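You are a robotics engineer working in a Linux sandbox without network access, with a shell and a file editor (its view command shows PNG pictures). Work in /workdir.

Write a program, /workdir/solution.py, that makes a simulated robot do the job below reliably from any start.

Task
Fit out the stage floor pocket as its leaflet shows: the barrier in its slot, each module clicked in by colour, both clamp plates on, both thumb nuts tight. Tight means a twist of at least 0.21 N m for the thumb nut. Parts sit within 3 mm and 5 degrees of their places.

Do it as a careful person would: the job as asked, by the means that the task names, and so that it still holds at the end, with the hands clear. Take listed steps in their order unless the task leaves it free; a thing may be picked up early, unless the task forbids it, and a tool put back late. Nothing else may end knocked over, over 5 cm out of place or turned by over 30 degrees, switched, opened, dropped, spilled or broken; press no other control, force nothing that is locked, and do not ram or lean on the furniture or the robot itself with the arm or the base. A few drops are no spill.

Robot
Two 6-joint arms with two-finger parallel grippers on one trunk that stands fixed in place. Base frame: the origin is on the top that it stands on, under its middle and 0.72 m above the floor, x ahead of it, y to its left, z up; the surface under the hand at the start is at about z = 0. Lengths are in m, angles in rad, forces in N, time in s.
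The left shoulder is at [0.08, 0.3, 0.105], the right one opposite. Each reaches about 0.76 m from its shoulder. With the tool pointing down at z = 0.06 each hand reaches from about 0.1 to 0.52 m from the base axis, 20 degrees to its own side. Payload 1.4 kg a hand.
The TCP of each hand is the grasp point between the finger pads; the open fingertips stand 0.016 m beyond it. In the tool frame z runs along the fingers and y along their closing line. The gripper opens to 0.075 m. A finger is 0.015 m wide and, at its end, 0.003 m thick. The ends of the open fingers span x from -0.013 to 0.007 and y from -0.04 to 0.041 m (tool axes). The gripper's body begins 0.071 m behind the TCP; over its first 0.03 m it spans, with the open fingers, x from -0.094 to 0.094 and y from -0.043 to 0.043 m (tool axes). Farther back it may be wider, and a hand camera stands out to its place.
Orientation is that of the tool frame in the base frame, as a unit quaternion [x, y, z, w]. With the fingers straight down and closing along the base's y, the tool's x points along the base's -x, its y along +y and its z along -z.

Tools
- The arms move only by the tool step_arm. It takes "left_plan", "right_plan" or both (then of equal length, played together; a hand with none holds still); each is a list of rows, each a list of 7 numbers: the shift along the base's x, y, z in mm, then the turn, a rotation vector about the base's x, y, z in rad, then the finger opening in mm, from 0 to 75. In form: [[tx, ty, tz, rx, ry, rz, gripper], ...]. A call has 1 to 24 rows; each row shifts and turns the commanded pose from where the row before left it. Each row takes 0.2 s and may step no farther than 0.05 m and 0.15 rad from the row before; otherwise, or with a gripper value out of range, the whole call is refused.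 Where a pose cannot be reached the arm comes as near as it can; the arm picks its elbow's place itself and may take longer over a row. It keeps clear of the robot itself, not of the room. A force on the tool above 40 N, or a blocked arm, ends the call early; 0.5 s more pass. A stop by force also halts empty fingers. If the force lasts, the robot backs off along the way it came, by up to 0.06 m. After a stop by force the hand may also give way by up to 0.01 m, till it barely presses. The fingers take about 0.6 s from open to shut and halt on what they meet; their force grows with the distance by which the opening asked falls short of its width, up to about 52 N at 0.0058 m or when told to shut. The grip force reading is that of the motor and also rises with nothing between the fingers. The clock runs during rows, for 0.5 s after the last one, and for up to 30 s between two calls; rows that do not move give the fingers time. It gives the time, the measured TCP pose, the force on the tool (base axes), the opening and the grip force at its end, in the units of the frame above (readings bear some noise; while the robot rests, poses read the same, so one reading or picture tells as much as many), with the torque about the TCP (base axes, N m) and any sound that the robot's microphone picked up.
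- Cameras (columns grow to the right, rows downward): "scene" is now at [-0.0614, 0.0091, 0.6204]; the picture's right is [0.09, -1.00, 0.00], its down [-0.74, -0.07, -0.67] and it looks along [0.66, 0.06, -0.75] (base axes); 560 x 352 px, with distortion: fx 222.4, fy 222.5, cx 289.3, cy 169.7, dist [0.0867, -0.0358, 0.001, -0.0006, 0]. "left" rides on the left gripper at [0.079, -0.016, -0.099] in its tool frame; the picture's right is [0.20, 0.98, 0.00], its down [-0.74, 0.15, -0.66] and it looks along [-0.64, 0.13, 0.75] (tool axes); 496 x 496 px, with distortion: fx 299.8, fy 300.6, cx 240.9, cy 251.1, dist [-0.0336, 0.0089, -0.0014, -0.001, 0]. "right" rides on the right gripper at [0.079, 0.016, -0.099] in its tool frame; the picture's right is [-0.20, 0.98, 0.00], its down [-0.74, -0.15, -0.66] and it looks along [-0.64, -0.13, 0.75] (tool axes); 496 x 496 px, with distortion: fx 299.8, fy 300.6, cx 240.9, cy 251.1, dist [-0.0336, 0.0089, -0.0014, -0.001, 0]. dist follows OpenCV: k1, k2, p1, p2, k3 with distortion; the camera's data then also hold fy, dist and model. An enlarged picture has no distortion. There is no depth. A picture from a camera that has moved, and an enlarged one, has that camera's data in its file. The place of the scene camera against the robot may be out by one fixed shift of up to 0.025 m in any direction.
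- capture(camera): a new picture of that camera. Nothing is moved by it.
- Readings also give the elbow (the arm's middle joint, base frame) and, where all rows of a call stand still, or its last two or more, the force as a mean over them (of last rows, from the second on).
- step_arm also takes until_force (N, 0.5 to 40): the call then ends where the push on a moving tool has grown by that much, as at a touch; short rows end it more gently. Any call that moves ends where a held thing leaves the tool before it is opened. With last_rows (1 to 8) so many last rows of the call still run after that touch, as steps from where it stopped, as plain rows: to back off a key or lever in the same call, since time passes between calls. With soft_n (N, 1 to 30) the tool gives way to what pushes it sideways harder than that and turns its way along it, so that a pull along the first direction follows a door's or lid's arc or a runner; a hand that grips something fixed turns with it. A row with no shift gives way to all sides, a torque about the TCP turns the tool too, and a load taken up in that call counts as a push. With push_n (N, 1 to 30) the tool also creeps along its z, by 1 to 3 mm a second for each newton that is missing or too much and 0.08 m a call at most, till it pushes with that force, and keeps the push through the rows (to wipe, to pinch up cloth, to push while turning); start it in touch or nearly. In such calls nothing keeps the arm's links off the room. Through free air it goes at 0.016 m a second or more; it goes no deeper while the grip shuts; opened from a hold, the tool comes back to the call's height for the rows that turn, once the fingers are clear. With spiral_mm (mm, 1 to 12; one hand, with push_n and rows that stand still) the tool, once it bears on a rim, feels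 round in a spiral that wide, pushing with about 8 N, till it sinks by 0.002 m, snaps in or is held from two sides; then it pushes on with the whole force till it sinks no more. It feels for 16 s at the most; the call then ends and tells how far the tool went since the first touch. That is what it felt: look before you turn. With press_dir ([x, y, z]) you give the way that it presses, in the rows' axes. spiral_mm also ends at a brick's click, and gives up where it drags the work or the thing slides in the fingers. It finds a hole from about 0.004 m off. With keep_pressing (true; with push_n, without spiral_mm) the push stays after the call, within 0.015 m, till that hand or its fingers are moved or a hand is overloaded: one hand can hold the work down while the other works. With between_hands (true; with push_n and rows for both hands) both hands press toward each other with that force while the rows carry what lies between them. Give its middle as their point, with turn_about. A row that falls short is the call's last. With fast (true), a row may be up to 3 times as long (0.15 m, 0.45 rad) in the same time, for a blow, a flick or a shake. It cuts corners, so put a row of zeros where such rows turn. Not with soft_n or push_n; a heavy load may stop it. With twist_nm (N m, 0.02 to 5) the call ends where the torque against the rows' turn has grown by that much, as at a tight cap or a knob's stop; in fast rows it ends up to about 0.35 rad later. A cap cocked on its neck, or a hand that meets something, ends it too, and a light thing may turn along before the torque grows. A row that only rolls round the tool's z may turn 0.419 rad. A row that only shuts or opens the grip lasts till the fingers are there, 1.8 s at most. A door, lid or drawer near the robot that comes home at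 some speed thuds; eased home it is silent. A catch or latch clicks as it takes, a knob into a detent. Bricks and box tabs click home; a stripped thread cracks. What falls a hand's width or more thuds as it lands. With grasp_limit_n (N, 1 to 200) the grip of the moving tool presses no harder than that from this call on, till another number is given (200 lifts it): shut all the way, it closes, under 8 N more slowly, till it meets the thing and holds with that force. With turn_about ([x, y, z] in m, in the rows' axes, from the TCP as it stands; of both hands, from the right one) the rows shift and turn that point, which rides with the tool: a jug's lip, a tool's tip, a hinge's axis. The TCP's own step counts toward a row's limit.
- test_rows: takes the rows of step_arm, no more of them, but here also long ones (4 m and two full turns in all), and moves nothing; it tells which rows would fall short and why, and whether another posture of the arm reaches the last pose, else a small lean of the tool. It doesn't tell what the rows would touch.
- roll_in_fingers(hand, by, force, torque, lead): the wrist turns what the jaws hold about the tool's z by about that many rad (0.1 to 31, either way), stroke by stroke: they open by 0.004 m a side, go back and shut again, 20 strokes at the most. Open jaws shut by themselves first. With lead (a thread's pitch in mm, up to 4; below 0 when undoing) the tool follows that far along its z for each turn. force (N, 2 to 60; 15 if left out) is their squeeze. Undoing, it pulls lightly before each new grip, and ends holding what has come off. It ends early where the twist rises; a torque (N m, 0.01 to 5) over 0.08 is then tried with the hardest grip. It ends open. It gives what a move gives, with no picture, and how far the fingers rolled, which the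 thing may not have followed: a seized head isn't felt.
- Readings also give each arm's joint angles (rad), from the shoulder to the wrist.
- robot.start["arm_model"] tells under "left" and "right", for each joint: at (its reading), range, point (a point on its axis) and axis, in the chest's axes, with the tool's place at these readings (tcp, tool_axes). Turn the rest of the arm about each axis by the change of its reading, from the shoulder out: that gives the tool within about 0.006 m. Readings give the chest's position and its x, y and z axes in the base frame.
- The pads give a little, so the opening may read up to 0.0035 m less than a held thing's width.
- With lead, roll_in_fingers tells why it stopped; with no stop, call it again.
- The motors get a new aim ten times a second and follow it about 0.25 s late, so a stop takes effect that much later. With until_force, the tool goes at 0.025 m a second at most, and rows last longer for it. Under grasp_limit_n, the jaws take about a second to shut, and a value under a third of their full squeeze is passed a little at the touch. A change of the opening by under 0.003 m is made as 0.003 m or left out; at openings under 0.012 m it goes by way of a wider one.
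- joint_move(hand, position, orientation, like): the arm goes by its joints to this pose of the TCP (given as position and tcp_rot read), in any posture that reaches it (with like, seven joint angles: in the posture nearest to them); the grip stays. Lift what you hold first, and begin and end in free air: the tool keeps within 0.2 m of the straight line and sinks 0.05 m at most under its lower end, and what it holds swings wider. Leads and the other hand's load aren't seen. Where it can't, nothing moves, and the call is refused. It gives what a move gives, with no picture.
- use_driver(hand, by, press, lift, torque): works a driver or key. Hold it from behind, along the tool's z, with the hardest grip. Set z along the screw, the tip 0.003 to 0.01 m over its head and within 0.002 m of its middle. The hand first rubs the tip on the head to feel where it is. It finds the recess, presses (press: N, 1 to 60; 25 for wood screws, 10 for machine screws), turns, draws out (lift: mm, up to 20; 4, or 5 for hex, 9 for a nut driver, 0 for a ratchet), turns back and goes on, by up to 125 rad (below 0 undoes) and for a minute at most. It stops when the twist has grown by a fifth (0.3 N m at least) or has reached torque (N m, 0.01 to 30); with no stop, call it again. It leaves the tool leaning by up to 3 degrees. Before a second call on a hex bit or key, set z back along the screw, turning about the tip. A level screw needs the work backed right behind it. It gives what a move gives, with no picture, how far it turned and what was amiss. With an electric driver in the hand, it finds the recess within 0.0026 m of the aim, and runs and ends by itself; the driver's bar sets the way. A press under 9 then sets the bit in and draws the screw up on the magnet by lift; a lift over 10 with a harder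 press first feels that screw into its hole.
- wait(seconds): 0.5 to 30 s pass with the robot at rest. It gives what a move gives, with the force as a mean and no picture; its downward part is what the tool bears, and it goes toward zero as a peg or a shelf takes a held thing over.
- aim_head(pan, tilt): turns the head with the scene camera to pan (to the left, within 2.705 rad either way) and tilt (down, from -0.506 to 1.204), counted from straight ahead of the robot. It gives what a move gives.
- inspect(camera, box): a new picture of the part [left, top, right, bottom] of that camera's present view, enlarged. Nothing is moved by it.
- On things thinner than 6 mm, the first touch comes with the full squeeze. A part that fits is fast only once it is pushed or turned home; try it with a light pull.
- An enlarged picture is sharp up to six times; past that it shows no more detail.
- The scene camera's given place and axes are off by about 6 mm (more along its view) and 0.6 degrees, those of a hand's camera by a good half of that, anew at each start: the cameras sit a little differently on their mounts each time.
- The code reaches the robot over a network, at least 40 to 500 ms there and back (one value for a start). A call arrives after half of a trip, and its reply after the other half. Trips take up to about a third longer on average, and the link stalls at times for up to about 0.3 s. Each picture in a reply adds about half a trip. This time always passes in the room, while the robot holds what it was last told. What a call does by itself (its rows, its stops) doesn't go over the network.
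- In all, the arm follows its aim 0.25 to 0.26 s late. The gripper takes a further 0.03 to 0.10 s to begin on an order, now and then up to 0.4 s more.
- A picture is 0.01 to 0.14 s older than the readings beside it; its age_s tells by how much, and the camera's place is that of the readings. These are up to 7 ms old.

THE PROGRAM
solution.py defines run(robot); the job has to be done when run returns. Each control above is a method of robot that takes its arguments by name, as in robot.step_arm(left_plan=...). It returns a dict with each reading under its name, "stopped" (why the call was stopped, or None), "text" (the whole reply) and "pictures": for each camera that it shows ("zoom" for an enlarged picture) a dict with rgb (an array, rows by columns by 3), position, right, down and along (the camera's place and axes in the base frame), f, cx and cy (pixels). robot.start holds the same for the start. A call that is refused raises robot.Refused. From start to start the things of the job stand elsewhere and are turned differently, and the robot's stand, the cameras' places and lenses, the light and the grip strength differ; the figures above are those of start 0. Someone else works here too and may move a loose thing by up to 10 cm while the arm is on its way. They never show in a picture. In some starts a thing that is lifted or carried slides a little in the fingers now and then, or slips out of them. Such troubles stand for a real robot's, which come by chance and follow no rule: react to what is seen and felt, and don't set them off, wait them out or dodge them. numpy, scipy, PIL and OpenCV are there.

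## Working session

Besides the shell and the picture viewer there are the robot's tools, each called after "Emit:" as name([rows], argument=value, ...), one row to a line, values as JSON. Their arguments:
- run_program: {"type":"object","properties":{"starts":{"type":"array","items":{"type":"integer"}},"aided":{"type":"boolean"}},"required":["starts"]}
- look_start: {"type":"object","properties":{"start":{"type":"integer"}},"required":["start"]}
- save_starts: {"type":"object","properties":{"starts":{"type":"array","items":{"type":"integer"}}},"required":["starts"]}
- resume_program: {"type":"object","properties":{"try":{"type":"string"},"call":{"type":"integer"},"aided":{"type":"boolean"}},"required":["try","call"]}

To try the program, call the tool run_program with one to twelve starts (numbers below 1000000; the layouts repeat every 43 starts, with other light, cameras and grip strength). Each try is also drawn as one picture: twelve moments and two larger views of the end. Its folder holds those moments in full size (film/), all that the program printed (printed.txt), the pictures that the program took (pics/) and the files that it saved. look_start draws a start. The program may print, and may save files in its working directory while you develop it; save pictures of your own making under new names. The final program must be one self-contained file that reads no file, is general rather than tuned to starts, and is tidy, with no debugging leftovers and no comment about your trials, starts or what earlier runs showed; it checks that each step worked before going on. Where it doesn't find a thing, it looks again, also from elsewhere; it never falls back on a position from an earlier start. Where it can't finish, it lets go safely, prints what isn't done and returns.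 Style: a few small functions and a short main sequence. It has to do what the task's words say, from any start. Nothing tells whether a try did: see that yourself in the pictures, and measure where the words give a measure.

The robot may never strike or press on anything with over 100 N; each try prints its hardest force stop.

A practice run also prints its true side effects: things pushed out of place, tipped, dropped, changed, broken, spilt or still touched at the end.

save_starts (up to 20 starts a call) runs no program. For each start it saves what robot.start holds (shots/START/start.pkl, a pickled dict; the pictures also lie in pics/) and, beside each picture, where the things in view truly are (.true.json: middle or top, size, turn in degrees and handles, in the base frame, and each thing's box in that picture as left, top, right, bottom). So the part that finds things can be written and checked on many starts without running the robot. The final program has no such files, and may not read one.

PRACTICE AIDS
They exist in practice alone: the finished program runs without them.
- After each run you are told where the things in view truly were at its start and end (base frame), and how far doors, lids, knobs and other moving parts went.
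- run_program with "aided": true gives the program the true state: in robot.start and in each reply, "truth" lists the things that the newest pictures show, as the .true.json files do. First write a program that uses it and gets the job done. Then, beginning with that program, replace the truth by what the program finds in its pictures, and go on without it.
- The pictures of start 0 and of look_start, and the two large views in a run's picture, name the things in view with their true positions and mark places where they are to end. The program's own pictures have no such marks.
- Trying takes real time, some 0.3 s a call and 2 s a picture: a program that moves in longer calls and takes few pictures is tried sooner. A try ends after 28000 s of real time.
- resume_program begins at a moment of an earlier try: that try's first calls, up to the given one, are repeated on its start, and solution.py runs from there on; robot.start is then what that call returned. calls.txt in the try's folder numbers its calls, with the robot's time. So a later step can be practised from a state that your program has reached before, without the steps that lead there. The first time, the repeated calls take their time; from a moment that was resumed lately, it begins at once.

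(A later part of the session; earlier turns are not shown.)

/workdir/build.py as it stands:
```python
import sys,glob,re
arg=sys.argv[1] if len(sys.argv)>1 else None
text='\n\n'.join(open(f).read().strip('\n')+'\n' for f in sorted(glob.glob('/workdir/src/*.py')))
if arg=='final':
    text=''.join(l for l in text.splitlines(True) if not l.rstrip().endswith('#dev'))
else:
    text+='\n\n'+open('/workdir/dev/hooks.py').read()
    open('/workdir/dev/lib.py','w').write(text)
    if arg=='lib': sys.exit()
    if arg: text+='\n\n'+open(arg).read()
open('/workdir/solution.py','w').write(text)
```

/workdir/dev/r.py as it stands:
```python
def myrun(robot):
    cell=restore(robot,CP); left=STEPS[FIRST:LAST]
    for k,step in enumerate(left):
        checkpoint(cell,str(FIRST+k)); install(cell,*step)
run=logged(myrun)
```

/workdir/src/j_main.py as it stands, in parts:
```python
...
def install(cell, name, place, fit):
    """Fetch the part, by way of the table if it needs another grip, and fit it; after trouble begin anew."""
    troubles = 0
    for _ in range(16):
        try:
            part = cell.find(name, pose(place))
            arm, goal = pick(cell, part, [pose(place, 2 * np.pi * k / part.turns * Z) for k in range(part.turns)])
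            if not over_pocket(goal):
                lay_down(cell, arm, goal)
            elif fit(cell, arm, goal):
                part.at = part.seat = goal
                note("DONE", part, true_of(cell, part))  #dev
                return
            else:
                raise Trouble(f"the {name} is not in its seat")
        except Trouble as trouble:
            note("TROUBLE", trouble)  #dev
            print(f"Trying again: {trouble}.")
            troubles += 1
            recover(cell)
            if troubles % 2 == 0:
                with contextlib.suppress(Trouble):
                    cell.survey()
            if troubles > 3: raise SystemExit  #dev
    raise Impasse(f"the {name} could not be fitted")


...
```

```bash
cd /workdir && cat src/g_cell.py src/g_plan.py
```

```text
# ---------------------------------------------------------------- the workplace

class Cell:
    """The robot and all that it knows of the table."""

    def __init__(self, robot):
        self.robot, self.pocket, self.strays = robot, Thing(POCKET, np.eye(4)), []
        self.leaflet = self.whole = self.overview = self.head_doubt = self.table = None
        self.base = inv(self.locate_pocket())
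        self.arms = [Arm(robot, name, self.base) for name in SIDES]
        modules = [Module(WHITE_MODULE if colour == "white" else MODULE, colour)
                   for colour in sorted(sum(LABELS.values(), ()))]
        self.parts = ([Barrier(BARRIER, "red")] + modules
                      + [Nut(NUT, "purple") for _ in LABELS] + [Plate(PLATE, "dark") for _ in LABELS])

    def locate_pocket(self):
        """The pocket's pose in the robot's base frame."""
        for pan in 0, 0.6, -0.6:
            self.robot.aim_head(pan=pan, tilt=0.9)
            view = View(self.robot.capture(camera="scene")["pictures"]["scene"])
            rough = find_pocket(view, (400, 0), 450, np.arange(0, 360, 4) * DEG)
            found = seek_edges(view, POCKET, rough.at, (4, 4, 8, 0.01, 0.01, 0.03))
            if found.support > 0.6:
                return pose(found.at[:3, 3] * (1, 1, 0), turn_of(found.at)[2] * Z)
        raise Trouble("the pocket is not to be seen")

    def fitted(self):
        return [part for part in self.parts if part.seat is not None]

    def things(self, *apart):
        """All that is known to stand on the table, apart from these and from what the hands hold."""
        apart += tuple(arm.held for arm in self.arms)
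        things = [self.pocket, self.leaflet] + self.strays + [part.under for part in self.parts] + self.parts
        return [thing for thing in things if thing and thing.at is not None and thing not in apart]

    def robot_body(self):
        return self.arms[0].fixtures() + [limb for arm in self.arms for limb in arm.limbs()]

    def travel(self, arm, goal):
        """Take this arm to the goal; the other one is parked first."""
        if goal is not PARKED:
            self.park(*(other for other in self.arms if other is not arm))
        for _ in range(3):
            path = route(arm, goal, self.things())
            arm.play = np.zeros(6)
            if arm.follow(path):
                return
        raise Trouble("the arm was stopped on its way")

    def park(self, *arms):
        for arm in arms:
            if not arm.is_parked():
                self.travel(arm, PARKED)

    def allows(self, arm, postures):
        """Whether the robot would let the arm into these postures; it is asked if they are close to itself."""
        hand = Thing(hand_shape(arm.side, 75), arm.tool(postures[-1]))
        if min(gap_between(hand, thing, 70) for thing in arm.fixtures()) >= 70:
            return True
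        self.park(*(other for other in self.arms if other is not arm))
        path = list(np.linspace(arm.q, postures[0], 12)[1:]) + postures[1:]
        return max(arm.refusals(path), default=0) < len(path) - len(postures)

    def enlarge(self, corners, tile):
        """What the head camera sees between these corners, put together from tiles of that size."""
        pixels = self.whole.pixels(corners)
        low, high = pixels.min(0).clip(0, self.whole.size), pixels.max(0).clip(0, self.whole.size)
        tile = np.minimum(np.round(self.whole.focal[0] * np.array(tile)), high - low)
        starts = [np.linspace(a, b - c, int((b - a - 8.1) / (c - 8)) + 1) for a, b, c in zip(low, high, tile)]
        boxes = [np.r_[start, start + tile].astype(int).tolist() for start in itertools.product(*starts)]
        view = View(stitch([self.robot.inspect(camera="scene", box=box)["pictures"]["zoom"] for box in boxes]))
        view.at, view.tint = self.whole.at, self.whole.tint
        held = [Thing(arm.held.shape, arm.carried()) for arm in self.arms if arm.held]
        found = seek_edges(view, Assembly([self.pocket] + self.fitted()), np.eye(4),
                           self.head_doubt, self.robot_body() + held, view.at[:3, 3])
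        note("head view", len(boxes), found.support, found.count, change(view.at, inv(found.at) @ view.at) * D57)  #dev
        if found.support > 0.5:
            view.at = self.whole.at = inv(found.at) @ view.at
            self.head_doubt = np.minimum(self.head_doubt, (1.5, 1.5, 1.5, 0.002, 0.002, 0.002))
        return view

    def close_up(self):
        """The pocket as the head camera sees it, enlarged."""
        return self.enlarge(box((-140, -85, 20), (140, 85, 100)).corners, (0.8, 0.5))

    def photograph(self, aside):
        """The table as the head camera sees it, enlarged."""
        ahead = carry(inv(self.base), (aside, -40, 0)) + 60 * X
        self.robot.aim_head(pan=float(np.arctan2(ahead[1], ahead[0])), tilt=float(np.arctan2(620, norm(ahead))))
        self.whole = View(self.robot.capture(camera="scene")["pictures"]["scene"])
        self.whole.at, self.head_doubt = self.base @ self.whole.given, (6, 6, 6, 0.009, 0.009, 0.009)
        view = self.enlarge(oblong(aside, -60, 0, 1040, 640), (0.8, 0.5))
        view.tint = self.whole.tint = self.overview.tint if self.overview else deck_tint(view, self.robot_body())
        return view

    def follow_pocket(self):
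        """If the pocket has been moved since the head last turned, move the frame of all poses with it."""
        view = View(self.robot.capture(camera="scene")["pictures"]["scene"])
        view.at, shape = self.whole.at, Assembly([self.pocket] + self.fitted())
        kept, found = (seek_edges(view, shape, np.eye(4), (size, size, 0.1, 0.001, 0.001, size / 400), self.robot_body())
                       for size in (3, 50))
        found = max(kept, found, key=lambda match: match.support)
        note("follow", found.support, found.at)  #dev
        if found.support > 0.5 and norm(change(np.eye(4), found.at) * (1, 1, 0, 0, 0, 150)) > 3:
            back = inv(pose(found.at[:3, 3] * (1, 1, 0), turn_of(found.at)[2] * Z))
            self.base = back @ self.base
            for thing in self.things(self.pocket, *self.fitted()):
                thing.at = back @ thing.at
            for arm in self.arms:
                arm.base, arm.rough_base = back @ arm.base, back @ arm.rough_base
                arm.sightings = [(q, back @ at) for q, at in arm.sightings]

    def survey(self, aside=0):
        """Map the loose parts with the head camera; after the first time they may also have fallen over."""
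        self.park(*self.arms)
        self.strays, again = [], self.overview is not None
        if again:
            self.follow_pocket()
        view = self.photograph(aside)
        blind = [self.pocket] + self.robot_body() + self.fitted()
        self.overview, self.leaflet = view, self.leaflet or Thing(LEAFLET, find_leaflet(view, blind).at)
        blind.append(self.leaflet)
        loose = sorted((part for part in self.parts if part.seat is None), key=lambda part: part.colour not in PAINTS)
        for _, alike in itertools.groupby(loose, str):
            alike = list(alike)
            found = detect(view, alike[0], blind, alike[0].rests + alike[0].falls * again)
            for part, match in itertools.zip_longest(alike, [m for m in found if m.support > 0.48][:len(alike)]):
                part.put(match and levelled(part, match.at))
                note("found", part, match and match.support, part.at)  #dev
                blind += [part] if match else []
        self.table = (view.votes("wood") > -0.5) | covered(view, self.robot_body() + self.things(self.leaflet))

    def search(self, part):
        """Look for a part with the hand cameras, on the pocket and all over the table."""
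        for swing, arm in itertools.product((-0.6, 0.3, 1.1, -1.4), self.arms):
            bearing = turn_of(self.base)[2] + swing * arm.side
            place = arm.foot() + carry(pose(turn=bearing * Z), (200, 0, 190))
            with contextlib.suppress(Trouble):
                self.travel(arm, arm.reach(pointing_down(place, bearing + np.pi)))
            view = arm.capture()
            sight_pocket(self, arm, view)
            for ground in 0, DECK:
                blind = [arm.body()] + arm.fixtures() + self.things(self.pocket if ground else None)
                for match in detect(view, part, blind, part.rests + part.falls, ground):
                    note("search", part, swing, ground, match.support, match.at)  #dev
                    if match.support > 0.5 and over_pocket(match.at) == (ground > 0):
                        return part.put(levelled(part, match.at))

    def find(self, name, seat):
        """The loose part of that name that is nearest to the seat; looks again if none is known."""
        alike = [part for part in self.parts if str(part) == name and part.seat is None]
        for look in list, self.survey, lambda: self.search(alike[0]), lambda: self.survey(-250), lambda: self.survey(250):
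            look()
            known = [part for part in alike if part.at is not None]
            if known:
                return min(known, key=lambda part: norm(part.middle() - seat[:3, 3]))
        raise Impasse(f"the {name} is not to be found")

    def calibrate(self, arm):
        """Find the errors of the arm's joints, from looks at the pocket out of three directions."""
        toward = np.arctan2(*arm.foot()[1::-1])
        for swing, height in (0, 150), (-1, 170), (1, 130), (-0.5, 190), (0.5, 160):
            place = carry(pose(turn=toward * Z), (50 + 60 * np.cos(swing), 60 * np.sin(swing), height))
            if len(arm.sightings) < 3:
                with contextlib.suppress(Trouble):
                    self.travel(arm, arm.reach(pointing_down(place, toward + swing)))
                    view = arm.capture()
                    if sight_pocket(self, arm, view):
                        arm.tint = deck_tint(view, self.things(self.pocket) + [arm.body()])
        if not arm.sightings:
            raise Trouble(f"the {arm.name} hand's camera does not find the pocket")

    def free_spots(self, part, count):
        """Some places on bare table, roomy and far apart, each with the room round it."""
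        places = np.array([(x, y, 0) for x in range(-540, 541, 20) for y in range(-400, 101, 20)], float)
        pixels = self.overview.pixels(places[:, None] + circle(0, 0, 0, 35, 8))
        wood = sample(self.table.astype(np.uint8), pixels) * self.overview.within(pixels)
        things = self.things(part) + self.arms[0].fixtures()
        room = np.min([thing.shape.distance(carry(inv(thing.at), places + 10 * Z)) for thing in things], axis=0)
        near = np.min([norm(places - arm.foot(), axis=1) for arm in self.arms], axis=0)
        keep = (wood.mean(1) > 0.7) & (room > 55) & (carry(inv(self.base), places)[:, 0] > 150) & (abs(near - 320) < 160)
        places, room, chosen = places[keep], room[keep], []
        for k in np.argsort(norm(places, axis=1) / 6 - np.minimum(room, 110)):
            if len(chosen) < count and all(norm(places[k] - places[other]) > 55 for other in chosen):
                chosen.append(k)
        return places[chosen], room[chosen]


def levelled(part, at):
    """The nearest pose in which the part lies squarely on the table, on its stand or on the pocket."""
    up = np.round(at[2, :3]) if np.abs(at[2, :3]).max() > 0.9 else at[2, :3]
    at = turn_about(carry(at, part.shape.middle), np.cross(at[:3, :3] @ up, Z)) @ at
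    low = carry(at, part.shape.corners)[:, 2].min()
    levels = (FLOOR, DECK, SHOULDER, SHOULDER + 10) if over_pocket(at) else (0, part.rests[0][1])
    return raised(at, min(levels, key=lambda level: abs(level - low)) - low)


def over_pocket(at):
    return abs(at[0, 3]) < 135 and abs(at[1, 3]) < 80
# ---------------------------------------------------------------- choosing grips

def strain(arm, tools):
    """For tool poses: a cost that grows toward the joints' limits and is endless beyond them."""
    q = arm.solve(tools)
    spare = np.minimum(q - LOW, HIGH - q) / (0.3, 0.3, 0.3, 0.15, 0.3, 0.25)
    return np.where((spare > 0).all(-1), (np.clip(1 - spare, 0, 1) ** 2).sum(-1) * 3, np.inf)


def grip_costs(cell, part, places, holds, lift):
    """What speaks against holding the part so at these places, by [arm, place, hold]; obstacles apart."""
    tools = places[:, None] @ holds
    over = tools + lift * np.outer((0, 0, 1, 0), (0, 0, 0, 1))
    cost = np.array([np.maximum(strain(arm, tools), strain(arm, over)) for arm in cell.arms])
    lowest = (tools[..., 2, :3] @ np.transpose(HAND_EXTREMES)).min(-1) + tools[..., 2, 3]
    cost += np.where((tools[..., 2, 2] < -0.6) & (lowest > 5), 2 * (1 + tools[..., 2, 2]), np.inf)
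    return cost + abs(holds[:, 0, 3]) / 15 * isinstance(part, Plate)


def obstacles(cell, part, place):
    """What a hand must keep clear of while it holds the part there."""
    return cell.things(part, cell.pocket) + [Thing(STUDS, np.eye(4)) if over_pocket(place) else cell.pocket]


def obstacle_cost(cell, arm, part, place, hold):
    """What the things round that place, and the robot itself, have against holding the part so."""
    others = obstacles(cell, part, place)
    postures = [arm.reach(raised(place, height) @ hold) for height in (30, 0)]
    spare = min(clearance(arm, q, others, min(part.width(hold) + 12, 75), 20) for q in postures)
    if place is not part.at and not over_pocket(place):
        spare = min([spare] + [gap_between(Thing(part.shape, place), thing) - 15 for thing in others + arm.fixtures()])
    if spare < 2.5 or not cell.allows(arm, postures):
        return np.inf
    return 20 / min(spare, 20) - 1


def relay_places(cell, part):
    """Poses on bare table in which the part may be laid down for another grip, and what each costs."""
    ways = [np.eye(4)] + ([] if part.at[2, 2] > 0.5 else [part.at] if part.at[2, 2] > -0.5 else
                          [pose(turn=np.pi / 2 * axis) for axis in (X, Y, -X, -Y)])
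    turns = [pose(turn=yaw * DEG * Z) @ pose(turn=turn_of(way)) @ pose(-part.shape.middle)
             for way in ways for yaw in range(0, 360, 30)]
    turns = np.array([raised(at, -carry(at, part.shape.corners)[:, 2].min()) for at in turns])
    spots, room = cell.free_spots(part, 48 // len(ways))
    places = np.reshape([pose(spot) @ turns for spot in spots], (-1, 4, 4))
    return places, np.repeat(30 / room + norm(spots, axis=1) / 500, len(turns))


def cheapest_moves(cost, seats):
    """The cheapest chain of moves (side, hold, from, to) from place 0 to one of the next so many places."""
    left = np.full(cost.shape[1], np.inf)
    left[1:1 + seats] = 0
    onward = []
    for _ in range(4):
        onward.append(cost + left[:, None])
        left = np.minimum(left, 8 + (cost + onward[-1].min(1, keepdims=True)).min((0, 2)))
    moves, place, total = [], 0, left[0]
    while np.isfinite(left[place]) and left[place] > 0:
        after = onward.pop()
        side, hold = np.unravel_index((cost[:, place] + after.min(1)).argmin(), after[:, 0].shape)
        moves.append((side, hold, place, after[side, :, hold].argmin()))
        place = moves[-1][3]
    return moves, total


def free_moves(cost, seats, obstacle, checked):
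    """As cheapest_moves, with the obstacles reckoned in wherever they come to matter."""
    best = [], np.inf
    for count in range(400):
        moves, total = cheapest_moves(cost, seats)
        if total >= best[1] - 0.5 - count / 20:
            break
        for end in {(side, place, hold) for side, hold, *ends in moves for place in ends} - checked:
            extra = obstacle(*end)
            cost[end] += extra
            total += extra
            checked.add(end)
        best = (moves, total) if total < best[1] else best
    return best


def taking_costs(cell, part, holds):
    """What taking the part costs by [arm, hold], and the tool's poses; these are skewed where reach is short."""
    skews = np.array([0, 5, -5, 10, -10, 15, -15])
    skewed = np.array([holds @ turn_about(12 * Z, skew * DEG * X) for skew in skews])
    cost = np.hstack([grip_costs(cell, part, part.at[None], some, 10) for some in skewed]) + abs(skews)[:, None] / 1.5
    tools = part.at @ skewed[cost.argmin(1), np.arange(len(holds))]
    cost = cost.min(1)
    for side, tool in part.shunned:
        cost[side] += 10 * (norm((tools[side] - tool)[:, :3, :3], axis=(1, 2)) < 0.5)
    return cost, inv(part.at) @ tools


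Move = collections.namedtuple("Move", "arm taking hold place")


def plan_move(cell, part, seats):
    """The first move on the best way to one of the seats, regrips allowed for."""
    holds, places, checked = np.array(part.grips + part.shifts), [part.at] + seats, set()
    taking, takes = taking_costs(cell, part, holds)
    fitting = grip_costs(cell, part, np.array(seats), holds, part.lift) + 15 * (1 + holds[:, 2, 2])
    fitting[:, :, len(part.grips):] = np.inf

    def obstacle(side, place, hold):
        return obstacle_cost(cell, cell.arms[side], part, places[place], holds[hold] if place else takes[side, hold])

    cost = np.hstack([taking[:, None], fitting])
    moves, total = free_moves(cost, len(seats), obstacle, checked)
    if total > part.worth_a_relay:
        relays, price = relay_places(cell, part)
        cost = np.hstack([cost] + [grip_costs(cell, part, relays[k:k + 96], holds, 20) + price[k:k + 96, None]
                                   for k in range(0, len(relays), 96)])
        places += list(relays)
        moves = free_moves(cost, len(seats), obstacle, checked)[0] or moves
    if not moves:
        raise Trouble(f"no grip gets the {part} to its seat")
    note("plan", part, len(checked), " ".join(f"{m[0]}:{m[1]}:{cost[m[0], m[2], m[1]]:.1f}+{cost[m[0], m[3], m[1]]:.1f}" for m in moves))  #dev
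    side, hold, _, place = moves[0]
    return Move(cell.arms[side], takes[side, hold], holds[hold], places[place])
```

```bash
cd /workdir && cat src/h_hand.py src/i_fit.py
```

```text
# ---------------------------------------------------------------- taking and laying down

def apart(first, second, shape):
    """How far the shape's farthest corner moves between two poses."""
    return norm(carry(first, shape.corners) - carry(second, shape.corners), axis=1).max()


def spot(cell, arm, part):
    """Find the loose part with the hand camera, and place the hand by it."""
    view = arm.capture()
    sight_pocket(cell, arm, view)
    ground = DECK * over_pocket(part.at)
    blind = [arm.body()] + cell.things(part, part.under, cell.pocket if ground else None)
    votes = colour_votes(view, part.colour, blind)
    found = refine(view, votes, part.shape, match_outline(view, votes, part.shape, part.at, 20).at, blind)
    if found.support < 0.6 or part.shape.blanks:
        others = detect(view, part, blind, part.rests + part.falls, ground, part.middle())
        note("detect", found.support, [round(float(m.support), 2) for m in others])  #dev
        found = max([found] + [m for m in others if m.support > found.support + 0.1], key=lambda m: m.support)
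    doubt = 4, 4, 4 * part.relief, 0.8 * DEG, 0.8 * DEG * part.relief, 4 / part.shape.radius
    fit = match_edges(view, part.shape, found.at, np.kron(np.eye(2), heading(found.at)) * doubt, blind, 4)
    note("spot", part, found.support, fit.support, fit.count, change(part.at, fit.at) * D57)  #dev
    if found.support < 0.35:
        part.at = None
        raise Trouble(f"the {part} is not where it was seen")
    at = levelled(part, fit.at)
    shift = part.middle() - carry(at, part.shape.middle)
    part.put(pose(shift * (1, 1, 0)) @ at if norm(shift) < 15 else at)
    arm.trust(part.at @ inv(fit.at) @ view.at)


def heading(at):
    """Level axes with x the way that this pose's x points."""
    return pose(turn=np.arctan2(at[1, 0], at[0, 0]) * Z)[:3, :3]


def check_grasp(arm, view, firmness=0.2):
    """Find in the picture how the part lies between the fingers, and whether it has slid."""
    part, tool, others = arm.held, arm.tool(), [arm.body()]
    axes = np.kron(np.eye(2), tool[:3, :3]) * (1, 1, part.relief, 1, part.relief, 1)
    kept = match_edges(view, part.shape, arm.carried(), firmness * axes * (1, 0.5, 1, 0.005, 0.01, 0.005),
                       others, 3, pivot=tool[:3, 3])
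    slid = seek_edges(view, part.shape, arm.carried(), axes * (3, 0.8, 3, 0.012, 0.06, 0.012), others, tool[:3, 3])
    note("grasp", part, kept.support, slid.support, kept.count, arm.gap, change(arm.grasp, inv(tool) @ kept.at) * D57, change(arm.grasp, inv(tool) @ slid.at) * D57)  #dev
    if slid.support > max(kept.support + 0.1, 0.45):
        arm.grasp = inv(tool) @ slid.at
    elif firmness >= 1 and kept.support > 0.4:
        arm.grasp = inv(tool) @ kept.at


def approach(cell, part, seats):
    """Bring an open hand round the part, by a grip that leads toward one of the seats."""
    for _ in range(4):
        move, planned = plan_move(cell, part, seats), part.at
        arm, taking = move.arm, move.taking
        arm.opening = min(part.width(taking) + 24, 75)
        cell.travel(arm, arm.reach(raised(part.at @ taking, 60)))
        spot(cell, arm, part)
        if apart(planned, part.at, part.shape) < 10:
            arm.opening = widest_opening(cell, arm, part, taking)
            arm.go(raised(part.at @ taking, 25))
            spot(cell, arm, part)
            if apart(planned, part.at, part.shape) < 12:
                arm.go(part.at @ taking)
                return move
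    raise Trouble(f"the {part} does not stay where it is seen")


def widest_opening(cell, arm, part, hold):
    """How wide the fingers can be round the part without coming near its neighbours."""
    q, others = arm.solve(part.at @ hold), obstacles(cell, part, part.at)
    gaps = [min(part.width(hold) + margin, 75) for margin in (24, 18, 12)]
    return max(gaps, key=lambda gap: clearance(arm, q, others, gap, 5))


def pick(cell, part, seats):
    """Take the part up; gives the arm and the part's next place."""
    arm, taking, hold, place = approach(cell, part, seats)
    tool = part.at @ taking
    part.shunned.append((cell.arms.index(arm), tool))
    note("at grip", change(tool, arm.tool()) * D57)  #dev
    if change(tool, arm.tool())[2] > 2:
        arm.go(raised(tool, -1), step=3)
    if change(tool, arm.tool())[2] > 6:
        raise Trouble(f"something is in the way of the {part}")
    arm.open(0)
    note("closed", arm.gap, part.width(hold), arm.reply[arm.name + "_finger_force"], change(tool, arm.tool()) * D57)  #dev
    if arm.gap < 0.6 or abs(arm.gap + 1.5 - part.width(hold)) > 4:
        raise Trouble(f"the fingers missed the {part}")
    arm.take(part, hold[:3, 1])
    part.source = part.at
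    if not arm.bring(raised(arm.carried(), 45)):
        raise Trouble(f"the {part} does not come up")
    check_grasp(arm, arm.capture(), 1)
    part.shunned = []
    return arm, place


def let_go(arm, margin=16):
    """Open the fingers and lift them clear."""
    arm.relax()
    if arm.held:
        arm.held.at, arm.held = levelled(arm.held, arm.carried()), None
    arm.open(arm.gap + margin)
    arm.go(raised(arm.tool(), 45))


def lay_down(cell, arm, place):
    part = arm.held
    cell.travel(arm, arm.reach(raised(place, 25) @ inv(arm.grasp)))
    check_grasp(arm, arm.capture())
    arm.bring(raised(place, 8), raised(place, -6), step=3, push=-2 * Z)
    note("laid", change(place, arm.carried()) * D57)  #dev
    if change(place, arm.carried())[2] > 8:
        cell.strays.append(Thing(part.shape, place))
        raise Trouble(f"there is no room for the {part} on the table")
    let_go(arm, 22)


def put_aside(cell, arm):
    """Lay what the hand holds on bare table, as it is gripped."""
    part, hold = arm.held, inv(arm.grasp)
    arm.bring(raised(arm.carried(), np.clip(120 - arm.tool()[2, 3], 0, 50)))
    part.at = arm.carried()
    places, price = relay_places(cell, part)
    places, price = np.vstack([[part.source], places]), np.r_[0 if not over_pocket(part.source) else np.inf, price]
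    cost = grip_costs(cell, part, places, hold[None], 20)[cell.arms.index(arm), :, 0] + price
    for k in np.argsort(cost)[:np.isfinite(cost).sum()]:
        if k == 0 or obstacle_cost(cell, arm, part, places[k], hold) < 4:
            return lay_down(cell, arm, places[k])
    raise Trouble(f"there is no room for the {part} on the table")


def recover(cell):
    """After trouble: lay down what a hand still holds, and lift the hands out of the work."""
    for arm in cell.arms:
        for _ in range(3):
            with contextlib.suppress(Trouble):
                if arm.held:
                    arm.relax()
                    put_aside(cell, arm)
        if not arm.is_parked() and (arm.held or arm.tool()[2, 3] < 110):
            let_go(arm, 10)
# ---------------------------------------------------------------- fitting

TWIST = 0.45  # N m on the thumb nuts, about twice what counts as tight
THREAD = 2200  # degrees from the start of a stud's thread down to the plate


def sight(cell, arm, free=True):
    """Look how the held part stands to the pocket; free tells that it touches nothing."""
    view, part = arm.capture(), arm.held
    seen = sight_pocket(cell, arm, view, free)
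    if free:
        check_grasp(arm, view)
    if part.relief < 1:
        found = seek_edges(cell.close_up(), part.shape, arm.carried(), (3, 0.05, 4, 0.001, 0.04, 0.0005),
                           cell.things() + cell.robot_body(), arm.tool()[:3, 3])
        note("from head", found.support, found.count, change(arm.carried(), found.at) * D57)  #dev
        if found.support > 0.5:
            arm.grasp = inv(arm.tool()) @ found.at
    part.at = arm.carried()  #dev
    note("sight", arm.carried(), "true", true_of(cell, part))  #dev
    return seen


def hover(cell, arm, mouth):
    """Bring the held part just above that pose."""
    cell.travel(arm, arm.reach(raised(mouth, 25) @ inv(arm.grasp)))
    if not sight(cell, arm):
        raise Trouble("the pocket is not where it was seen")
    q = arm.solve(mouth @ inv(arm.grasp))
    if (q < LOW - 0.1).any() or (q > HIGH + 0.025).any():
        raise Trouble(f"the {arm.held} lies too far askew in the fingers")
    arm.bring(raised(mouth, 9))
    sight(cell, arm)


def feel_in(cell, arm, mouth, across=X + Y, depth=8):
    """Sink the held part below the pose in which it meets the rim; while it rests on that, nudge it across."""
    tip, force, short = arm.held.tip, 3.2, None
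    hover(cell, arm, mouth)
    arm.bring(raised(mouth, 6), raised(mouth, -depth), step=3, push=-2 * Z)
    for count in range(12):
        sight(cell, arm, free=False)
        miss = carry(arm.carried(), tip) - carry(mouth, tip)
        note("putt", count, miss, force)  #dev
        if miss[2] < -depth / 2:
            return
        if short is not None:
            left = (aim - miss) @ wanted
            force = np.clip(force + (1.2 if left > min(short - 0.6, 0.4) else -0.7 if left < -1.2 else 0), 1.5, 7)
        aim = np.clip(0.4 * (count - 2), 0, 1.8) * np.array([np.sin(2.4 * count), np.cos(2.4 * count), 0]) * across
        wanted, short = unit((aim - miss) * across), norm((aim - miss) * across)
        arm.bring(pose(aim + 1.5 * wanted + (min(miss[2], 0) - 2) * Z) @ mouth, step=0.8, push=force * wanted - 2.5 * Z)
        arm.bring(raised(arm.carried(), 1 - depth), step=3, push=-3.5 * Z)
    raise Jam(f"the {arm.held} does not go in")


def is_seated(cell, view, part, seat):
    """Whether the picture shows the part within a few millimetres of its seat."""
    others = cell.things(part) + cell.robot_body()
    tries = [seek_edges(view, part.shape, seat, doubt, others)
             for doubt in ((0.7, 0.7, 0.5, 0.002, 0.002, 0.004), (1.5, 1.5 * part.relief, 5, 0.01, 0.03, 0.005))]
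    found = tries[int(tries[1].support > tries[0].support + 0.08)]
    note("seated", part, tries[0].support, tries[1].support, found.count, change(seat, found.at) * D57, apart(seat, found.at, part.shape))  #dev
    return found.support > 0.5 and apart(seat, found.at, part.shape) < 4


def fit_barrier(cell, arm, seat):
    """One corner into the slot, along to its end, and then the rest of the edge."""
    part, rim = arm.held, DECK - FLOOR
    along = np.sign((seat @ inv(arm.grasp))[0, 3]) * X
    corner = 100 * along + FLOOR * Z
    part.tip = carry(inv(seat), corner)
    tilted = turn_about(corner, 6 * DEG * np.cross(Z, along)) @ seat
    for _ in range(5):
        with contextlib.suppress(Jam):
            feel_in(cell, arm, pose(rim * Z - 9 * along) @ tilted, Y)
            arm.bring(pose(along + (rim - 8) * Z) @ tilted, step=2, push=4 * along - Z)
            arm.bring(raised(seat, rim - 8), step=2, push=3 * along - 3 * Z)
            arm.bring(raised(seat, -2), step=3, push=-6 * Z)
            sight(cell, arm, free=False)
            if apart(seat, arm.carried(), part.shape) < 8:
                break
        back_out(arm, seat[2, 3] + rim + 20)
    else:
        raise Trouble(f"the {part} does not go in")
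    let_go(arm, 14)
    return is_seated(cell, cell.close_up(), part, seat)


def back_out(arm, height):
    arm.relax()
    arm.bring(raised(arm.carried(), max(height - arm.carried()[2, 3], 5)), step=4)


def click(arm, tool):
    """Press ever harder toward that pose of the tool, until a click is heard."""
    for force in 12, 19, 26, 33:
        if "snap" not in arm.heard:
            arm.go(tool, step=1, push=-force * Z, rests=2)
            note("pressed", force, arm.force, change(tool, arm.tool()) * D57)  #dev
    arm.relax()
    return "snap" in arm.heard


def fit_module(cell, arm, seat):
    """Into its socket and home with the grip; failing that, home with the fingertips."""
    part, arm.heard = arm.held, ""
    feel_in(cell, arm, raised(seat, DECK - FLOOR))
    arm.bring(raised(seat, 2), step=3, push=-4 * Z)
    tool = seat @ inv(arm.grasp)
    clicked = click(arm, raised(tool, -1))
    let_go(arm, 10)
    if not clicked:
        tool = pose(carry(seat, 46 * Z) - carry(tool, 16 * Z)) @ tool
        arm.open(0)
        arm.go(raised(tool, 18))
        sight_pocket(cell, arm, arm.capture())
        arm.go(raised(tool, 2), step=3)
        clicked = click(arm, raised(tool, -1))
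        arm.go(raised(tool, 45))
        arm.open(75)
    return clicked or seen_seated(cell, arm, part, seat)


def seen_seated(cell, arm, part, seat):
    view = arm.capture()
    sight_pocket(cell, arm, view)
    return is_seated(cell, view, part, seat)


def fit_plate(cell, arm, seat):
    """Over the stud, then swivelled until its holes drop over the modules."""
    part, swivel = arm.held, 0
    feel_in(cell, arm, raised(seat, STUD_TOP - SHOULDER))
    for count in range(8):
        aim = turn_about(seat[:3, 3], swivel * Z) @ seat
        arm.bring(raised(aim, 9), raised(aim, -2), step=2.5, push=-3 * Z)
        sight(cell, arm, free=False)
        miss = change(seat, arm.carried())
        if miss[2] < 4.5:
            let_go(arm, 10)
            return seen_seated(cell, arm, part, seat)
        swivel = -np.sign(miss[5]) * (1 + 0.3 * count) * DEG
    raise Trouble(f"the {part} does not drop over the modules")


def fit_nut(cell, arm, seat):
    """Onto the stud, then round and round until it is tight."""
    nut = arm.held
    feel_in(cell, arm, raised(seat, STUD_TOP - seat[2, 3]))
    arm.bring(raised(seat, 6), step=3, push=-3 * Z)
    let_go(arm, 18)
    nut.at, turned = raised(seat, 8), 0
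    checkpoint(cell, "onstud")  #dev
    for _ in range(4):
        with contextlib.suppress(Trouble):
            arm, stroke = plan_stroke(cell, nut)
            for angle, tight in screw(cell, arm, nut, stroke):
                turned += angle
                if tight or turned > 2 * THREAD:
                    break
            note("screwed", turned, tight)  #dev
            let_go(arm, 18)
            if tight and turned > 0.7 * THREAD:
                return True
        recover(cell)
        if nut.at is None or turned > 2 * THREAD:
            return False
    raise Impasse(f"the {nut} jams on its stud")


def plan_stroke(cell, nut):
    """The arm that can best turn the nut, and its tool's poses through one stroke."""
    others, level = obstacles(cell, nut, nut.at), nut.at @ pose(-nut.at[2, 3] * Z)
    strokes = [(arm, abs(pitch) / 5 + 900 / sweep + 2 * arm.is_parked(),
                np.array([level @ grip((0, 0, 75.5), first - angle, pitch) for angle in np.arange(0, sweep + 1, 7.5)]))
               for arm in cell.arms for sweep in (180, 120, 60) for first in range(0, 360, 60)
               for pitch in either_way(0, 8, 16, 24, 32)]
    costs = [cost + strain(arm, stroke).max() for arm, cost, stroke in strokes]
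    for k in np.argsort(costs)[:np.isfinite(costs).sum()]:
        arm, _, stroke = strokes[k]
        if all(clearance(arm, arm.solve(tool), others, 48, 5) > 2 for tool in stroke[::2]):
            note("stroke", arm.name, costs[k], len(stroke), stroke[0][2, 2])  #dev
            return arm, stroke
    raise Trouble(f"no hand can turn the {nut}")


def screw(cell, arm, nut, stroke):
    """Turn the nut stroke by stroke; yields for each how far it went, and whether the nut now holds the twist."""
    arm.opening, stalled = 48, False
    cell.travel(arm, arm.reach(raised(stroke[0], 30)))
    sight_pocket(cell, arm, arm.capture())
    for count in itertools.count():
        arm.settle(stroke[0])
        arm.relax()
        arm.open(0)
        if abs(arm.gap - 29) > 4:
            nut.at = None
            raise Trouble(f"the {nut} is not on its stud")
        start = arm.tool()
        free = arm.go(*stroke[1:], step=30, rests=0, twist_nm=TWIST, push=-3 * Z * (count % 6 == 0))
        angle = (10 - change(start, arm.tool())[5] / DEG) % 360 - 10
        twisted = "torque grew" in str(arm.reply["stopped"])
        note("turn", count, angle, twisted, arm.gap, (change(stroke[0], start) * D57)[[0, 1, 2, 5]].round(1), (change(stroke[-1], arm.tool()) * D57)[:3].round(1), arm.moment[2], arm.force.round())  #dev
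        nut.at = turn_about(nut.at[:3, 3], -angle * DEG * Z) @ raised(nut.at, -min(angle / 288, nut.at[2, 3] - 67))
        yield angle, stalled and twisted and angle < 20
        stalled = twisted
        arm.relax()
        arm.open(48)
        arm.go(*stroke[max(int(angle / 7.5), 1) - 1::-1], step=30, rests=0)
        if not (free or twisted):
            raise Trouble("the arm was stopped in its stroke")
```

```bash
cd /workdir && cat src/c_vision.py src/f_find.py
```

```text
# ---------------------------------------------------------------- pictures

# Where each paint lies, from glare to shade, in the plane of log(red / green) and log(blue / green).
PAINTS = {"red": ((0.62, -0.05), (0.85, -0.2), (1.5, -0.25)),
          "orange": ((0.32, -0.2), (0.6, -0.42), (0.8, -0.8), (0.9, -1.8)),
          "yellow": ((0.1, -0.55), (0.3, -1.2), (0.35, -2.5)),
          "green": ((-0.18, -0.15), (-1, -0.55)),
          "blue": ((-0.09, 0.3), (-0.3, 0.55), (-0.8, 0.75)),
          "purple": ((0.13, 0.25), (0.4, 0.8)),
          "grey": ((0, 0), (0.07, -0.1)),
          "wood": ((0.14, -0.23), (0.23, -0.35))}


@functools.lru_cache(None)
def paint_chart(paint):
    """Over that plane: from 1 where this paint is clearly the nearest, to -1 where another is."""
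    cells = (np.stack(np.mgrid[:256, :256], -1) - 128) / 50
    tracks = {name: chain(np.c_[track, np.zeros(len(track))], 0.03)[:, :2] for name, track in PAINTS.items()}
    apart = {name: KDTree(track).query(cells)[0] for name, track in tracks.items()}
    own = apart.pop(paint)
    return np.clip((np.min(list(apart.values()), axis=0) - own) / 0.08, -1, 1).astype(np.float32)


class View:
    """A picture, its lens, and the camera's pose: as the robot gives it, and as best known."""

    def __init__(self, picture):
        axes = np.array([picture["right"], picture["down"], picture["along"]]).T
        self.given = pose(np.array(picture["position"]) * 1000, turn_of(axes))
        self.at = self.given
        self.focal = np.array([picture["f"], picture.get("fy", picture["f"])])
        self.centre = np.array([picture["cx"], picture["cy"]])
        self.distortion = np.array(picture.get("dist", np.zeros(5)), float)
        self.rgb = cv2.GaussianBlur(picture["rgb"].astype(np.float32), (0, 0), 0.7)
        self.size = np.array(self.rgb.shape[1::-1])
        self.tint = np.ones(3)

    def votes(self, colour):
        """For each pixel: from 1 if it shows that colour, to -1 if it does not."""
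        if colour in PAINTS:
            logs = np.log(self.rgb / self.tint + 6)
            cells = np.clip((logs[..., ::2] - logs[..., 1:2]) * 50 + 128.5, 0, 255).astype(int)
            return paint_chart(colour)[cells[..., 0], cells[..., 1]]
        light = self.rgb.mean(2)
        light = light / np.median(np.r_[light[self.votes("wood") > 0], 130])
        return np.minimum(self.votes("grey"), 5 * (light - 0.6 if colour == "white" else 0.95 - light)).clip(-1, 1)

    def pixels(self, points):
        local = carry(inv(self.at), points)
        flat = np.clip(local[..., :2] / np.maximum(local[..., 2:], 1), -1.5, 1.5)
        x, y = flat[..., 0], flat[..., 1]
        k1, k2, p1, p2, k3 = self.distortion
        r = x * x + y * y
        bent = x * k + 2 * p1 * x * y + p2 * (r + 2 * x * x), y * k + 2 * p2 * x * y + p1 * (r + 2 * y * y)
        return np.stack(bent, -1) * self.focal + self.centre

    def on_level(self, pixel, height):
        """The point at that height which the pixel shows."""
        flat = (np.reshape(pixel, (1, 1, 2)) - self.centre) / self.focal
        ray = self.at[:3, :3] @ np.r_[cv2.undistortPoints(flat, np.eye(3), self.distortion).ravel(), 1]
        return self.at[:3, 3] + ray * (height - self.at[2, 3]) / min(ray[2], -0.05)

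    def within(self, pixels, margin=3):
        return ((pixels > margin) & (pixels < self.size - 1 - margin)).all(-1)

    def scale(self, point):
        """Pixels to the millimetre at that point."""
        return self.focal[0] / max(carry(inv(self.at), point)[2], 30)


def sample(image, pixels):
    pixels = pixels.astype(np.float32)
    return cv2.remap(image, pixels[..., 0], pixels[..., 1], cv2.INTER_LINEAR, borderMode=cv2.BORDER_REPLICATE)


def polygons(view, shape, at):
    """Pixel outlines of the shape's solids, and of those patches that face the camera."""
    back = inv(view.at) @ at
    solids = []
    for solid in shape.solids:
        corners = solid.corners if carry(back, solid.corners)[:, 2].min() > 30 else solid.probes(8)
        pixels = view.pixels(carry(at, corners[carry(back, corners)[:, 2] > 10]))
        solids += [cv2.convexHull(pixels.astype(np.float32))[:, 0]] if len(pixels) else []
    eye = inv(back)[:3, 3]
    return solids, [view.pixels(carry(at, rim)) for rim, out in shape.patches if (eye - rim[0]) @ out > 0]


def fill(canvas, outlines, value=1, origin=0, zoom=1):
    for outline in outlines:
        cv2.fillConvexPoly(canvas, ((outline - origin) * zoom * 8).astype(np.int32), value, cv2.LINE_8, 3)
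    return canvas


def covered(view, things):
    """The pixels that these things may cover."""
    canvas = (view.rgb.max(2) < 1).astype(np.uint8)
    for thing in things:
        fill(canvas, polygons(view, thing.shape, thing.at)[0])
    return cv2.dilate(canvas, np.ones((5, 5), np.uint8)) > 0


def match_outline(view, votes, shape, at, slide):
    """Slide the shape's silhouette over votes for (1) and against (-1) its colour, up to that far."""
    middle = carry(at, shape.middle)
    zoom = min(1, (20 + shape.radius / 4) / shape.radius / view.scale(middle))
    solids, patches = polygons(view, shape, at)
    if not solids:
        return Match(at)
    low, high = np.vstack(solids).min(0) - 5 / zoom, np.vstack(solids).max(0) + 5 / zoom
    width, height = np.clip((high - low) * zoom + 1, 1, 400).astype(int)
    whole = fill(np.zeros((height, width), np.float32), solids, 1, low, zoom)
    painted = fill(whole.copy(), patches, 0, low, zoom)
    border = cv2.dilate(whole, np.ones((7, 7), np.uint8)) - whole
    play = int(slide * view.scale(middle) * zoom) + 1
    window = cv2.warpAffine(votes, np.c_[np.eye(2) * zoom, play - low * zoom], (width + 2 * play, height + 2 * play))
    kernel = (painted - 0.5 * border) / float(shape.area * (view.scale(middle) * zoom) ** 2)
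    _, score, _, place = cv2.minMaxLoc(cv2.matchTemplate(window, kernel, cv2.TM_CCORR))
    seen_at = view.on_level(view.pixels(middle) + (np.array(place) - play) / zoom, middle[2])
    return Match(pose(seen_at - middle) @ at, score)


def shown_edges(view, shape, at, others):
    """The shape's edge samples that should show: points, pixels, and directions across them."""
    edges = shape.edges(carry(inv(at), view.at[:3, 3]))
    points, ahead = carry(at, edges[:, :3]), carry(at, edges[:, :3] + 0.2 * edges[:, 3:])
    pixels = view.pixels(points)
    along = unit(view.pixels(ahead) - pixels)
    keep = view.within(pixels) & (carry(inv(view.at), points)[:, 2] > 15)
    keep[keep] = ~hidden(view.at[:3, 3], points[keep], others)
    return points[keep], pixels[keep], along[keep] @ np.array([[0, 1], [-1, 0]])


def steps_across(view, pixels, across, reach):
    """Where, and how strongly, the colour steps within reach across each edge sample."""
    offsets = np.arange(-reach - 1, reach + 1.1, 0.5)
    track = pixels[:, None] + offsets[:, None] * across[:, None]
    along = across[:, None] @ np.array([[0, 1], [-1, 0]])
    profile = sum(sample(view.rgb, track + k * along) for k in (-1.2, 0, 1.2)) / 3
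    slope = norm(profile[:, 2:] - profile[:, :-2], axis=2)
    before, here, after = slope[:, :-2], slope[:, 1:-1], slope[:, 2:]
    strength = here / np.sqrt(profile[:, 2:-2].mean(2) + 20)
    place = offsets[2:-2] + 0.25 * (before - after) / np.minimum(before - 2 * here + after, -1e-6)
    return place, np.where((here > before) & (here >= after), np.clip(strength - 0.25, 0, 1), 0)


class Match:
    """A pose fitted to a picture, how well the picture bears it out, and on how many edge samples."""

    def __init__(self, at, support=0.0, count=0):
        self.at, self.support, self.count = at, support, count


def match_edges(view, shape, guess, doubt, others=(), reach=6, start=None, pivot=None):
    """Fit a pose to the picture's edges. Doubt is the guess's spread: three shifts, three turns."""
    pivot = carry(guess, shape.middle) if pivot is None else pivot
    doubt = np.asarray(doubt, float)
    doubt = np.diag(doubt) if doubt.ndim == 1 else doubt
    prior = inv(doubt @ doubt.T)
    at = guess if start is None else start
    while True:
        points, pixels, across = shown_edges(view, shape, at, others)
        if len(points) < 12:
            return Match(guess)
        place, strength = steps_across(view, pixels, across, reach)
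        centre = carry(at @ inv(guess), pivot)
        rate = np.stack([dot(view.pixels(points + 0.1 * axis) - pixels, across) / 0.1 for axis in (X, Y, Z)], 1)
        rate = np.c_[rate, np.cross(points - centre, rate)]
        strayed = np.r_[centre - pivot, turn_of(at @ inv(guess))]
        step, rows = np.zeros(6), np.arange(len(points))
        for width in reach / 2, reach / 3, reach / 4:
            weights = strength * np.exp(-0.5 * ((place - (rate @ step)[:, None]) / width) ** 2)
            best = weights.argmax(1)
            weight, wanted = weights[rows, best], place[rows, best]
            weighted = rate.T * weight / max(width, 1) ** 2
            step = np.linalg.solve(weighted @ rate + prior, weighted @ wanted - prior @ strayed)
        at = pose(step[:3]) @ turn_about(centre, step[3:]) @ at
        if reach <= 2:
            near = np.abs(wanted - rate @ step) < 1
            return Match(at, np.mean(near * np.minimum(4 * strength[rows, best], 1)), len(points))
        reach = max(round(reach * 0.7), 2)


def seek_edges(view, shape, guess, doubt, others=(), pivot=None):
    """As match_edges, but first trying many poses within the doubt of the guess."""
    pivot = carry(guess, shape.middle) if pivot is None else pivot
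    doubt = np.asarray(doubt, float)
    doubt = np.diag(doubt) if doubt.ndim == 1 else doubt
    points, _, across = shown_edges(view, shape, guess, others)
    if len(points) < 12:
        return Match(guess)
    chance = np.random.default_rng(0)
    some = chance.permutation(len(points))[:250]
    sector = np.round(np.arctan2(across[some, 1], across[some, 0]) / np.pi * 8).astype(int) % 8
    tone = np.sqrt(view.rgb + 4)
    dx, dy = cv2.Sobel(tone, -1, 1, 0) / 8, cv2.Sobel(tone, -1, 0, 1) / 8
    slopes = np.minimum([norm(dx * np.cos(a) + dy * np.sin(a), axis=2)
                         for a in np.arange(8, dtype=np.float32) * np.pi / 8], 0.8)
    slopes = np.maximum(slopes - 0.7 * np.roll(slopes, 4, 0) - 0.04, 0)
    trials = chance.normal(size=(2500, 6)) @ doubt.T
    for blur, spread in (4, 0.35), (3, 0.2), (2.5, 0.1), (1.5, 0):
        maps = np.array([cv2.GaussianBlur(slope, (0, 0), blur) for slope in slopes])
        turns = Rotation.from_rotvec(trials[:, 3:]).as_matrix().transpose(0, 2, 1)
        pixels = view.pixels((points[some] - pivot) @ turns + pivot + trials[:, None, :3])
        column, row = np.clip(pixels.round(), 0, view.size - 1).astype(int).transpose(2, 0, 1)
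        score = (maps[sector, row, column] * view.within(pixels)).mean(1)
        best = trials[np.argsort(-score)[:12]]
        trials = np.vstack([best, np.repeat(best, 70, 0) + spread * chance.normal(size=(840, 6)) @ doubt.T])
    start = pose(best[0, :3]) @ turn_about(pivot, best[0, 3:]) @ guess
    return match_edges(view, shape, guess, 2 * doubt, others, 4, start, pivot)


def find_pocket(view, middle, reach, yaws):
    """The pocket's pose in the view's frame, by matching a drawing of it to the levelled picture."""
    cell, size = 4, 100
    steps = np.arange(-reach - 200, reach + 200, cell)
    grid = np.stack(np.meshgrid(middle[0] + steps, middle[1] + steps, [DECK], indexing="ij"), -1)
    level = sample(cv2.GaussianBlur(view.rgb, (0, 0), 0.6), view.pixels(grid[:, :, 0]))
    paints = {"orange": (235, 120, 50), "white": (240, 240, 240), "red": (200, 50, 45),
              "blue": (50, 90, 190), "yellow": (235, 205, 60), "green": (50, 145, 75)}
    drawing = [((0, 0, 270, 160), (150, 150, 150)), ((0, -75, 270, 10), paints["yellow"]), ((0, 0, 200, 5), (40,) * 3)]
    for y, colours in LABELS.items():
        for x, colour in zip(COLUMNS, colours):
            drawing += [((x, y, 36, 36), (55,) * 3), ((x, np.sign(y) * 20, 32, 12), paints[colour])]
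    contrast = np.array([[0.33, 0.8, 0.5], [0.33, -0.8, 0.5], [0.33, 0, -1]], np.float32)
    found = []
    for yaw in yaws:
        template = np.full((size, size, 3), (190, 155, 105), np.uint8)
        for (x, y, width, depth), paint in drawing:
            corners = carry(pose(turn=yaw * Z), oblong(x, y, 0, width, depth))[:, 1::-1] / cell + size // 2
            cv2.fillConvexPoly(template, (corners * 16).astype(np.int32), paint, cv2.LINE_8, 4)
        fine = [cv2.GaussianBlur(a, (0, 0), 1) - cv2.GaussianBlur(a, (0, 0), 6)
                for a in (level @ contrast, template.astype(np.float32) @ contrast)]
        _, score, _, (column, row) = cv2.minMaxLoc(cv2.matchTemplate(*fine, cv2.TM_CCOEFF_NORMED))
        found.append((score, yaw, *grid[row + size // 2, column + size // 2, 0, :2]))
    score, yaw, x, y = max(found)
    return Match(pose((x, y, 0), yaw * Z), score)


def stitch(tiles):
    """One picture from enlarged parts of the same view; black where none of them reaches."""
    focal = tiles[0]["f"]
    spans = [(np.array([(0, 0), tile["rgb"].shape[1::-1]]) - (tile["cx"], tile["cy"])) * focal / tile["f"]
             for tile in tiles]
    low, high = np.min(spans, (0, 1)), np.max(spans, (0, 1))
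    width, height = (high - low).astype(int)
    canvas = np.zeros((height, width, 3), np.uint8)
    for tile, span in zip(tiles, spans):
        warp = np.c_[np.eye(2) * focal / tile["f"], span[0] - low]
        cv2.warpAffine(tile["rgb"], warp, (width, height), canvas, cv2.INTER_CUBIC, cv2.BORDER_TRANSPARENT)
    return dict(tiles[0], rgb=canvas, cx=-low[0], cy=-low[1])
# ---------------------------------------------------------------- finding things

def sight_pocket(cell, arm, view, free=True):
    """Fit the pocket to a hand camera's picture, and so learn where that hand truly is."""
    others = cell.things(cell.pocket, *cell.fitted()) + [arm.body()]
    others += [Thing(arm.held.shape, arm.carried())] if arm.held else []
    shape, eye = Assembly([cell.pocket] + cell.fitted()), view.at[:3, 3]
    if not arm.sightings:
        rough = find_pocket(view, (0, 0), 70, np.arange(-9, 10, 3) * DEG).at
        found = seek_edges(view, shape, rough, np.r_[4, 4, 7, np.array([2.5, 2.5, 1.5]) * DEG], others)
    elif len(shown_edges(view, shape, np.eye(4), others)[0]) < 120:
        return False
    else:
        found = seek_edges(view, shape, np.eye(4), (1.2 if free else 1.6) * arm.doubt(), others, eye)
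    note("pocket", arm.name, found.support, found.count, change(view.at, inv(found.at) @ view.at) * D57)  #dev
    if found.support < 0.6 or found.count < 100:
        return False
    view.at = inv(found.at) @ view.at
    if free:
        arm.learn(view.at)
    arm.trust(view.at)
    return True


def deck_tint(view, others):
    """The colour cast of a picture, from the pocket's grey top."""
    points = np.array([(x, y, DECK) for x in (-125, -70, 70, 125) for y in (-60, -40, -10, 10, 40, 70)], float)
    pixels = view.pixels(points)
    pixels = pixels[view.within(pixels) & ~hidden(view.at[:3, 3], points, others)]
    grey = np.median(sample(view.rgb, pixels[None])[0], axis=0)
    return grey / grey.mean()


def resting_poses(shape, rests, place):
    """The ways in which the shape may lie with its middle over that place."""
    for tip, height, repeat in rests:
        for yaw in np.arange(0, repeat, 15 if shape.radius < 50 else 6) * DEG:
            at = pose(turn=yaw * Z) @ pose(turn=tip * DEG * X) @ pose(-shape.middle)
            yield pose(place + Z * (height - carry(at, shape.corners)[:, 2].min())) @ at


def colour_votes(view, colour, blind):
    return np.where(covered(view, blind), 0, view.votes(colour)).astype(np.float32)


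def detect(view, part, blind, rests, ground=0, near=None):
    """Things like that part that lie on the ground in this picture, the best first."""
    shape, votes = part.shape, colour_votes(view, part.colour, blind)
    mask = cv2.morphologyEx((votes > 0).astype(np.uint8), cv2.MORPH_OPEN, np.ones((2, 2)))
    _, _, stats, centres = cv2.connectedComponentsWithStats(mask)
    found = []
    for (*_, width, height, area), centre in zip(stats[1:], centres[1:]):
        place = view.on_level(centre, ground + 15) - 15 * Z
        scale = view.scale(place)
        slide = min(max(width, height) / scale / 2, 150)
        away = norm(place[:2]) - 520 if near is None else norm(place[:2] - near[:2])
        if area > 0.12 * shape.area * scale ** 2 and away < 130 + slide:
            tries = [match_outline(view, votes, shape, at, slide) for at in resting_poses(shape, rests, place)]
            tries = sorted(tries, key=lambda m: -m.support)[:24 if shape.blanks else 4]
            found += [refine(view, votes, shape, m.at, blind) for m in tries if m.support > 0.15]
    best = []
    for match in sorted(found, key=lambda m: -m.support):
        if all(norm(carry(match.at, shape.middle) - carry(m.at, shape.middle)) > shape.radius for m in best):
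            best.append(match)
    return best


def refine(view, votes, shape, at, others):
    """Fit a lying thing by its edges; the support sums up what edges and colour say for it."""
    doubt = 4, 4, 2, 0.4 * DEG, 0.4 * DEG, min(4 / shape.radius, 10 * DEG)
    at = match_outline(view, votes, shape, at, 12).at
    fit = match_edges(view, shape, at, doubt, others, int(np.clip(5 * view.scale(at[:3, 3]), 4, 9)))
    usual = len(shape.edges(np.array([300, 400, 900])))
    edges = (2 * fit.support - 1) * fit.count / usual
    flaws = sum(blotches(view, fit.at @ side, others) for side in shape.blanks)
    return Match(fit.at, (edges + match_outline(view, votes, shape, fit.at, 0).support) / 2 - flaws, fit.count)


def blotches(view, side, others):
    """How far the square round the origin of that frame falls short of being blank."""
    points = carry(side, np.stack(np.meshgrid(range(-12, 13, 2), range(-12, 13, 2), [0]), -1)[:, :, 0])
    pixels, flat = view.pixels(points), points.reshape(-1, 3)
    if unit(view.at[:3, 3] - side[:3, 3]) @ side[:3, 2] < 0.45 or hidden(view.at[:3, 3], flat[::6], others).any():
        return 0
    light = sample(view.rgb, pixels).max(2)
    dips = 1 - (light + 25) / (cv2.medianBlur(light, 5) + 25)
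    return min(np.clip(dips - 0.1, 0, 0.2).sum() / 3, 0.4)


def find_leaflet(view, blind):
    """The leaflet's pose, from where its white sheet meets the table behind the pocket."""
    votes = colour_votes(view, "white", blind)
    tries = [match_outline(view, votes, LEAFLET, pose((0, 165, 0), yaw * DEG * Z), 220)
             for yaw in range(-30, 31, 3)]
    tries = [match_outline(view, votes, LEAFLET, m.at, 40) for m in tries]
    return max(tries, key=lambda m: m.support)
```

```bash
cd /workdir && sed -i 's/if troubles > 3: raise SystemExit/if troubles > 4: raise SystemExit/' src/j_main.py && python3 build.py && cat dev/show.sh dev/resume.sh && free -m
```

```text
#!/bin/bash
# show.sh folder pattern [width]
grep -E "$2" /workdir/runs/$1/notes.txt | sed 's/np.int64//g; s/np.float64//g; s/np.float32//g; s/\[ */[/g; s/  */ /g; s/ \]/]/g' | cut -c1-${3:-160}
#!/bin/bash
# resume.sh FOLDER CHECKPOINT FIRST LAST : builds solution.py that restores and prints the call number
cd /workdir; (echo "CP='/workdir/runs/$1/cp_$2.pkl'; FIRST=$3; LAST=$4"; cat ${5:-dev/r.py}) > /tmp/r.py; python3 build.py /tmp/r.py; grep "CHECKPOINT $2\$" runs/$1/notes.txt
               total        used        free      shared  buff/cache   available
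Mem:            3984         252        3812          13          87        3732
Swap:              0           0           0
```

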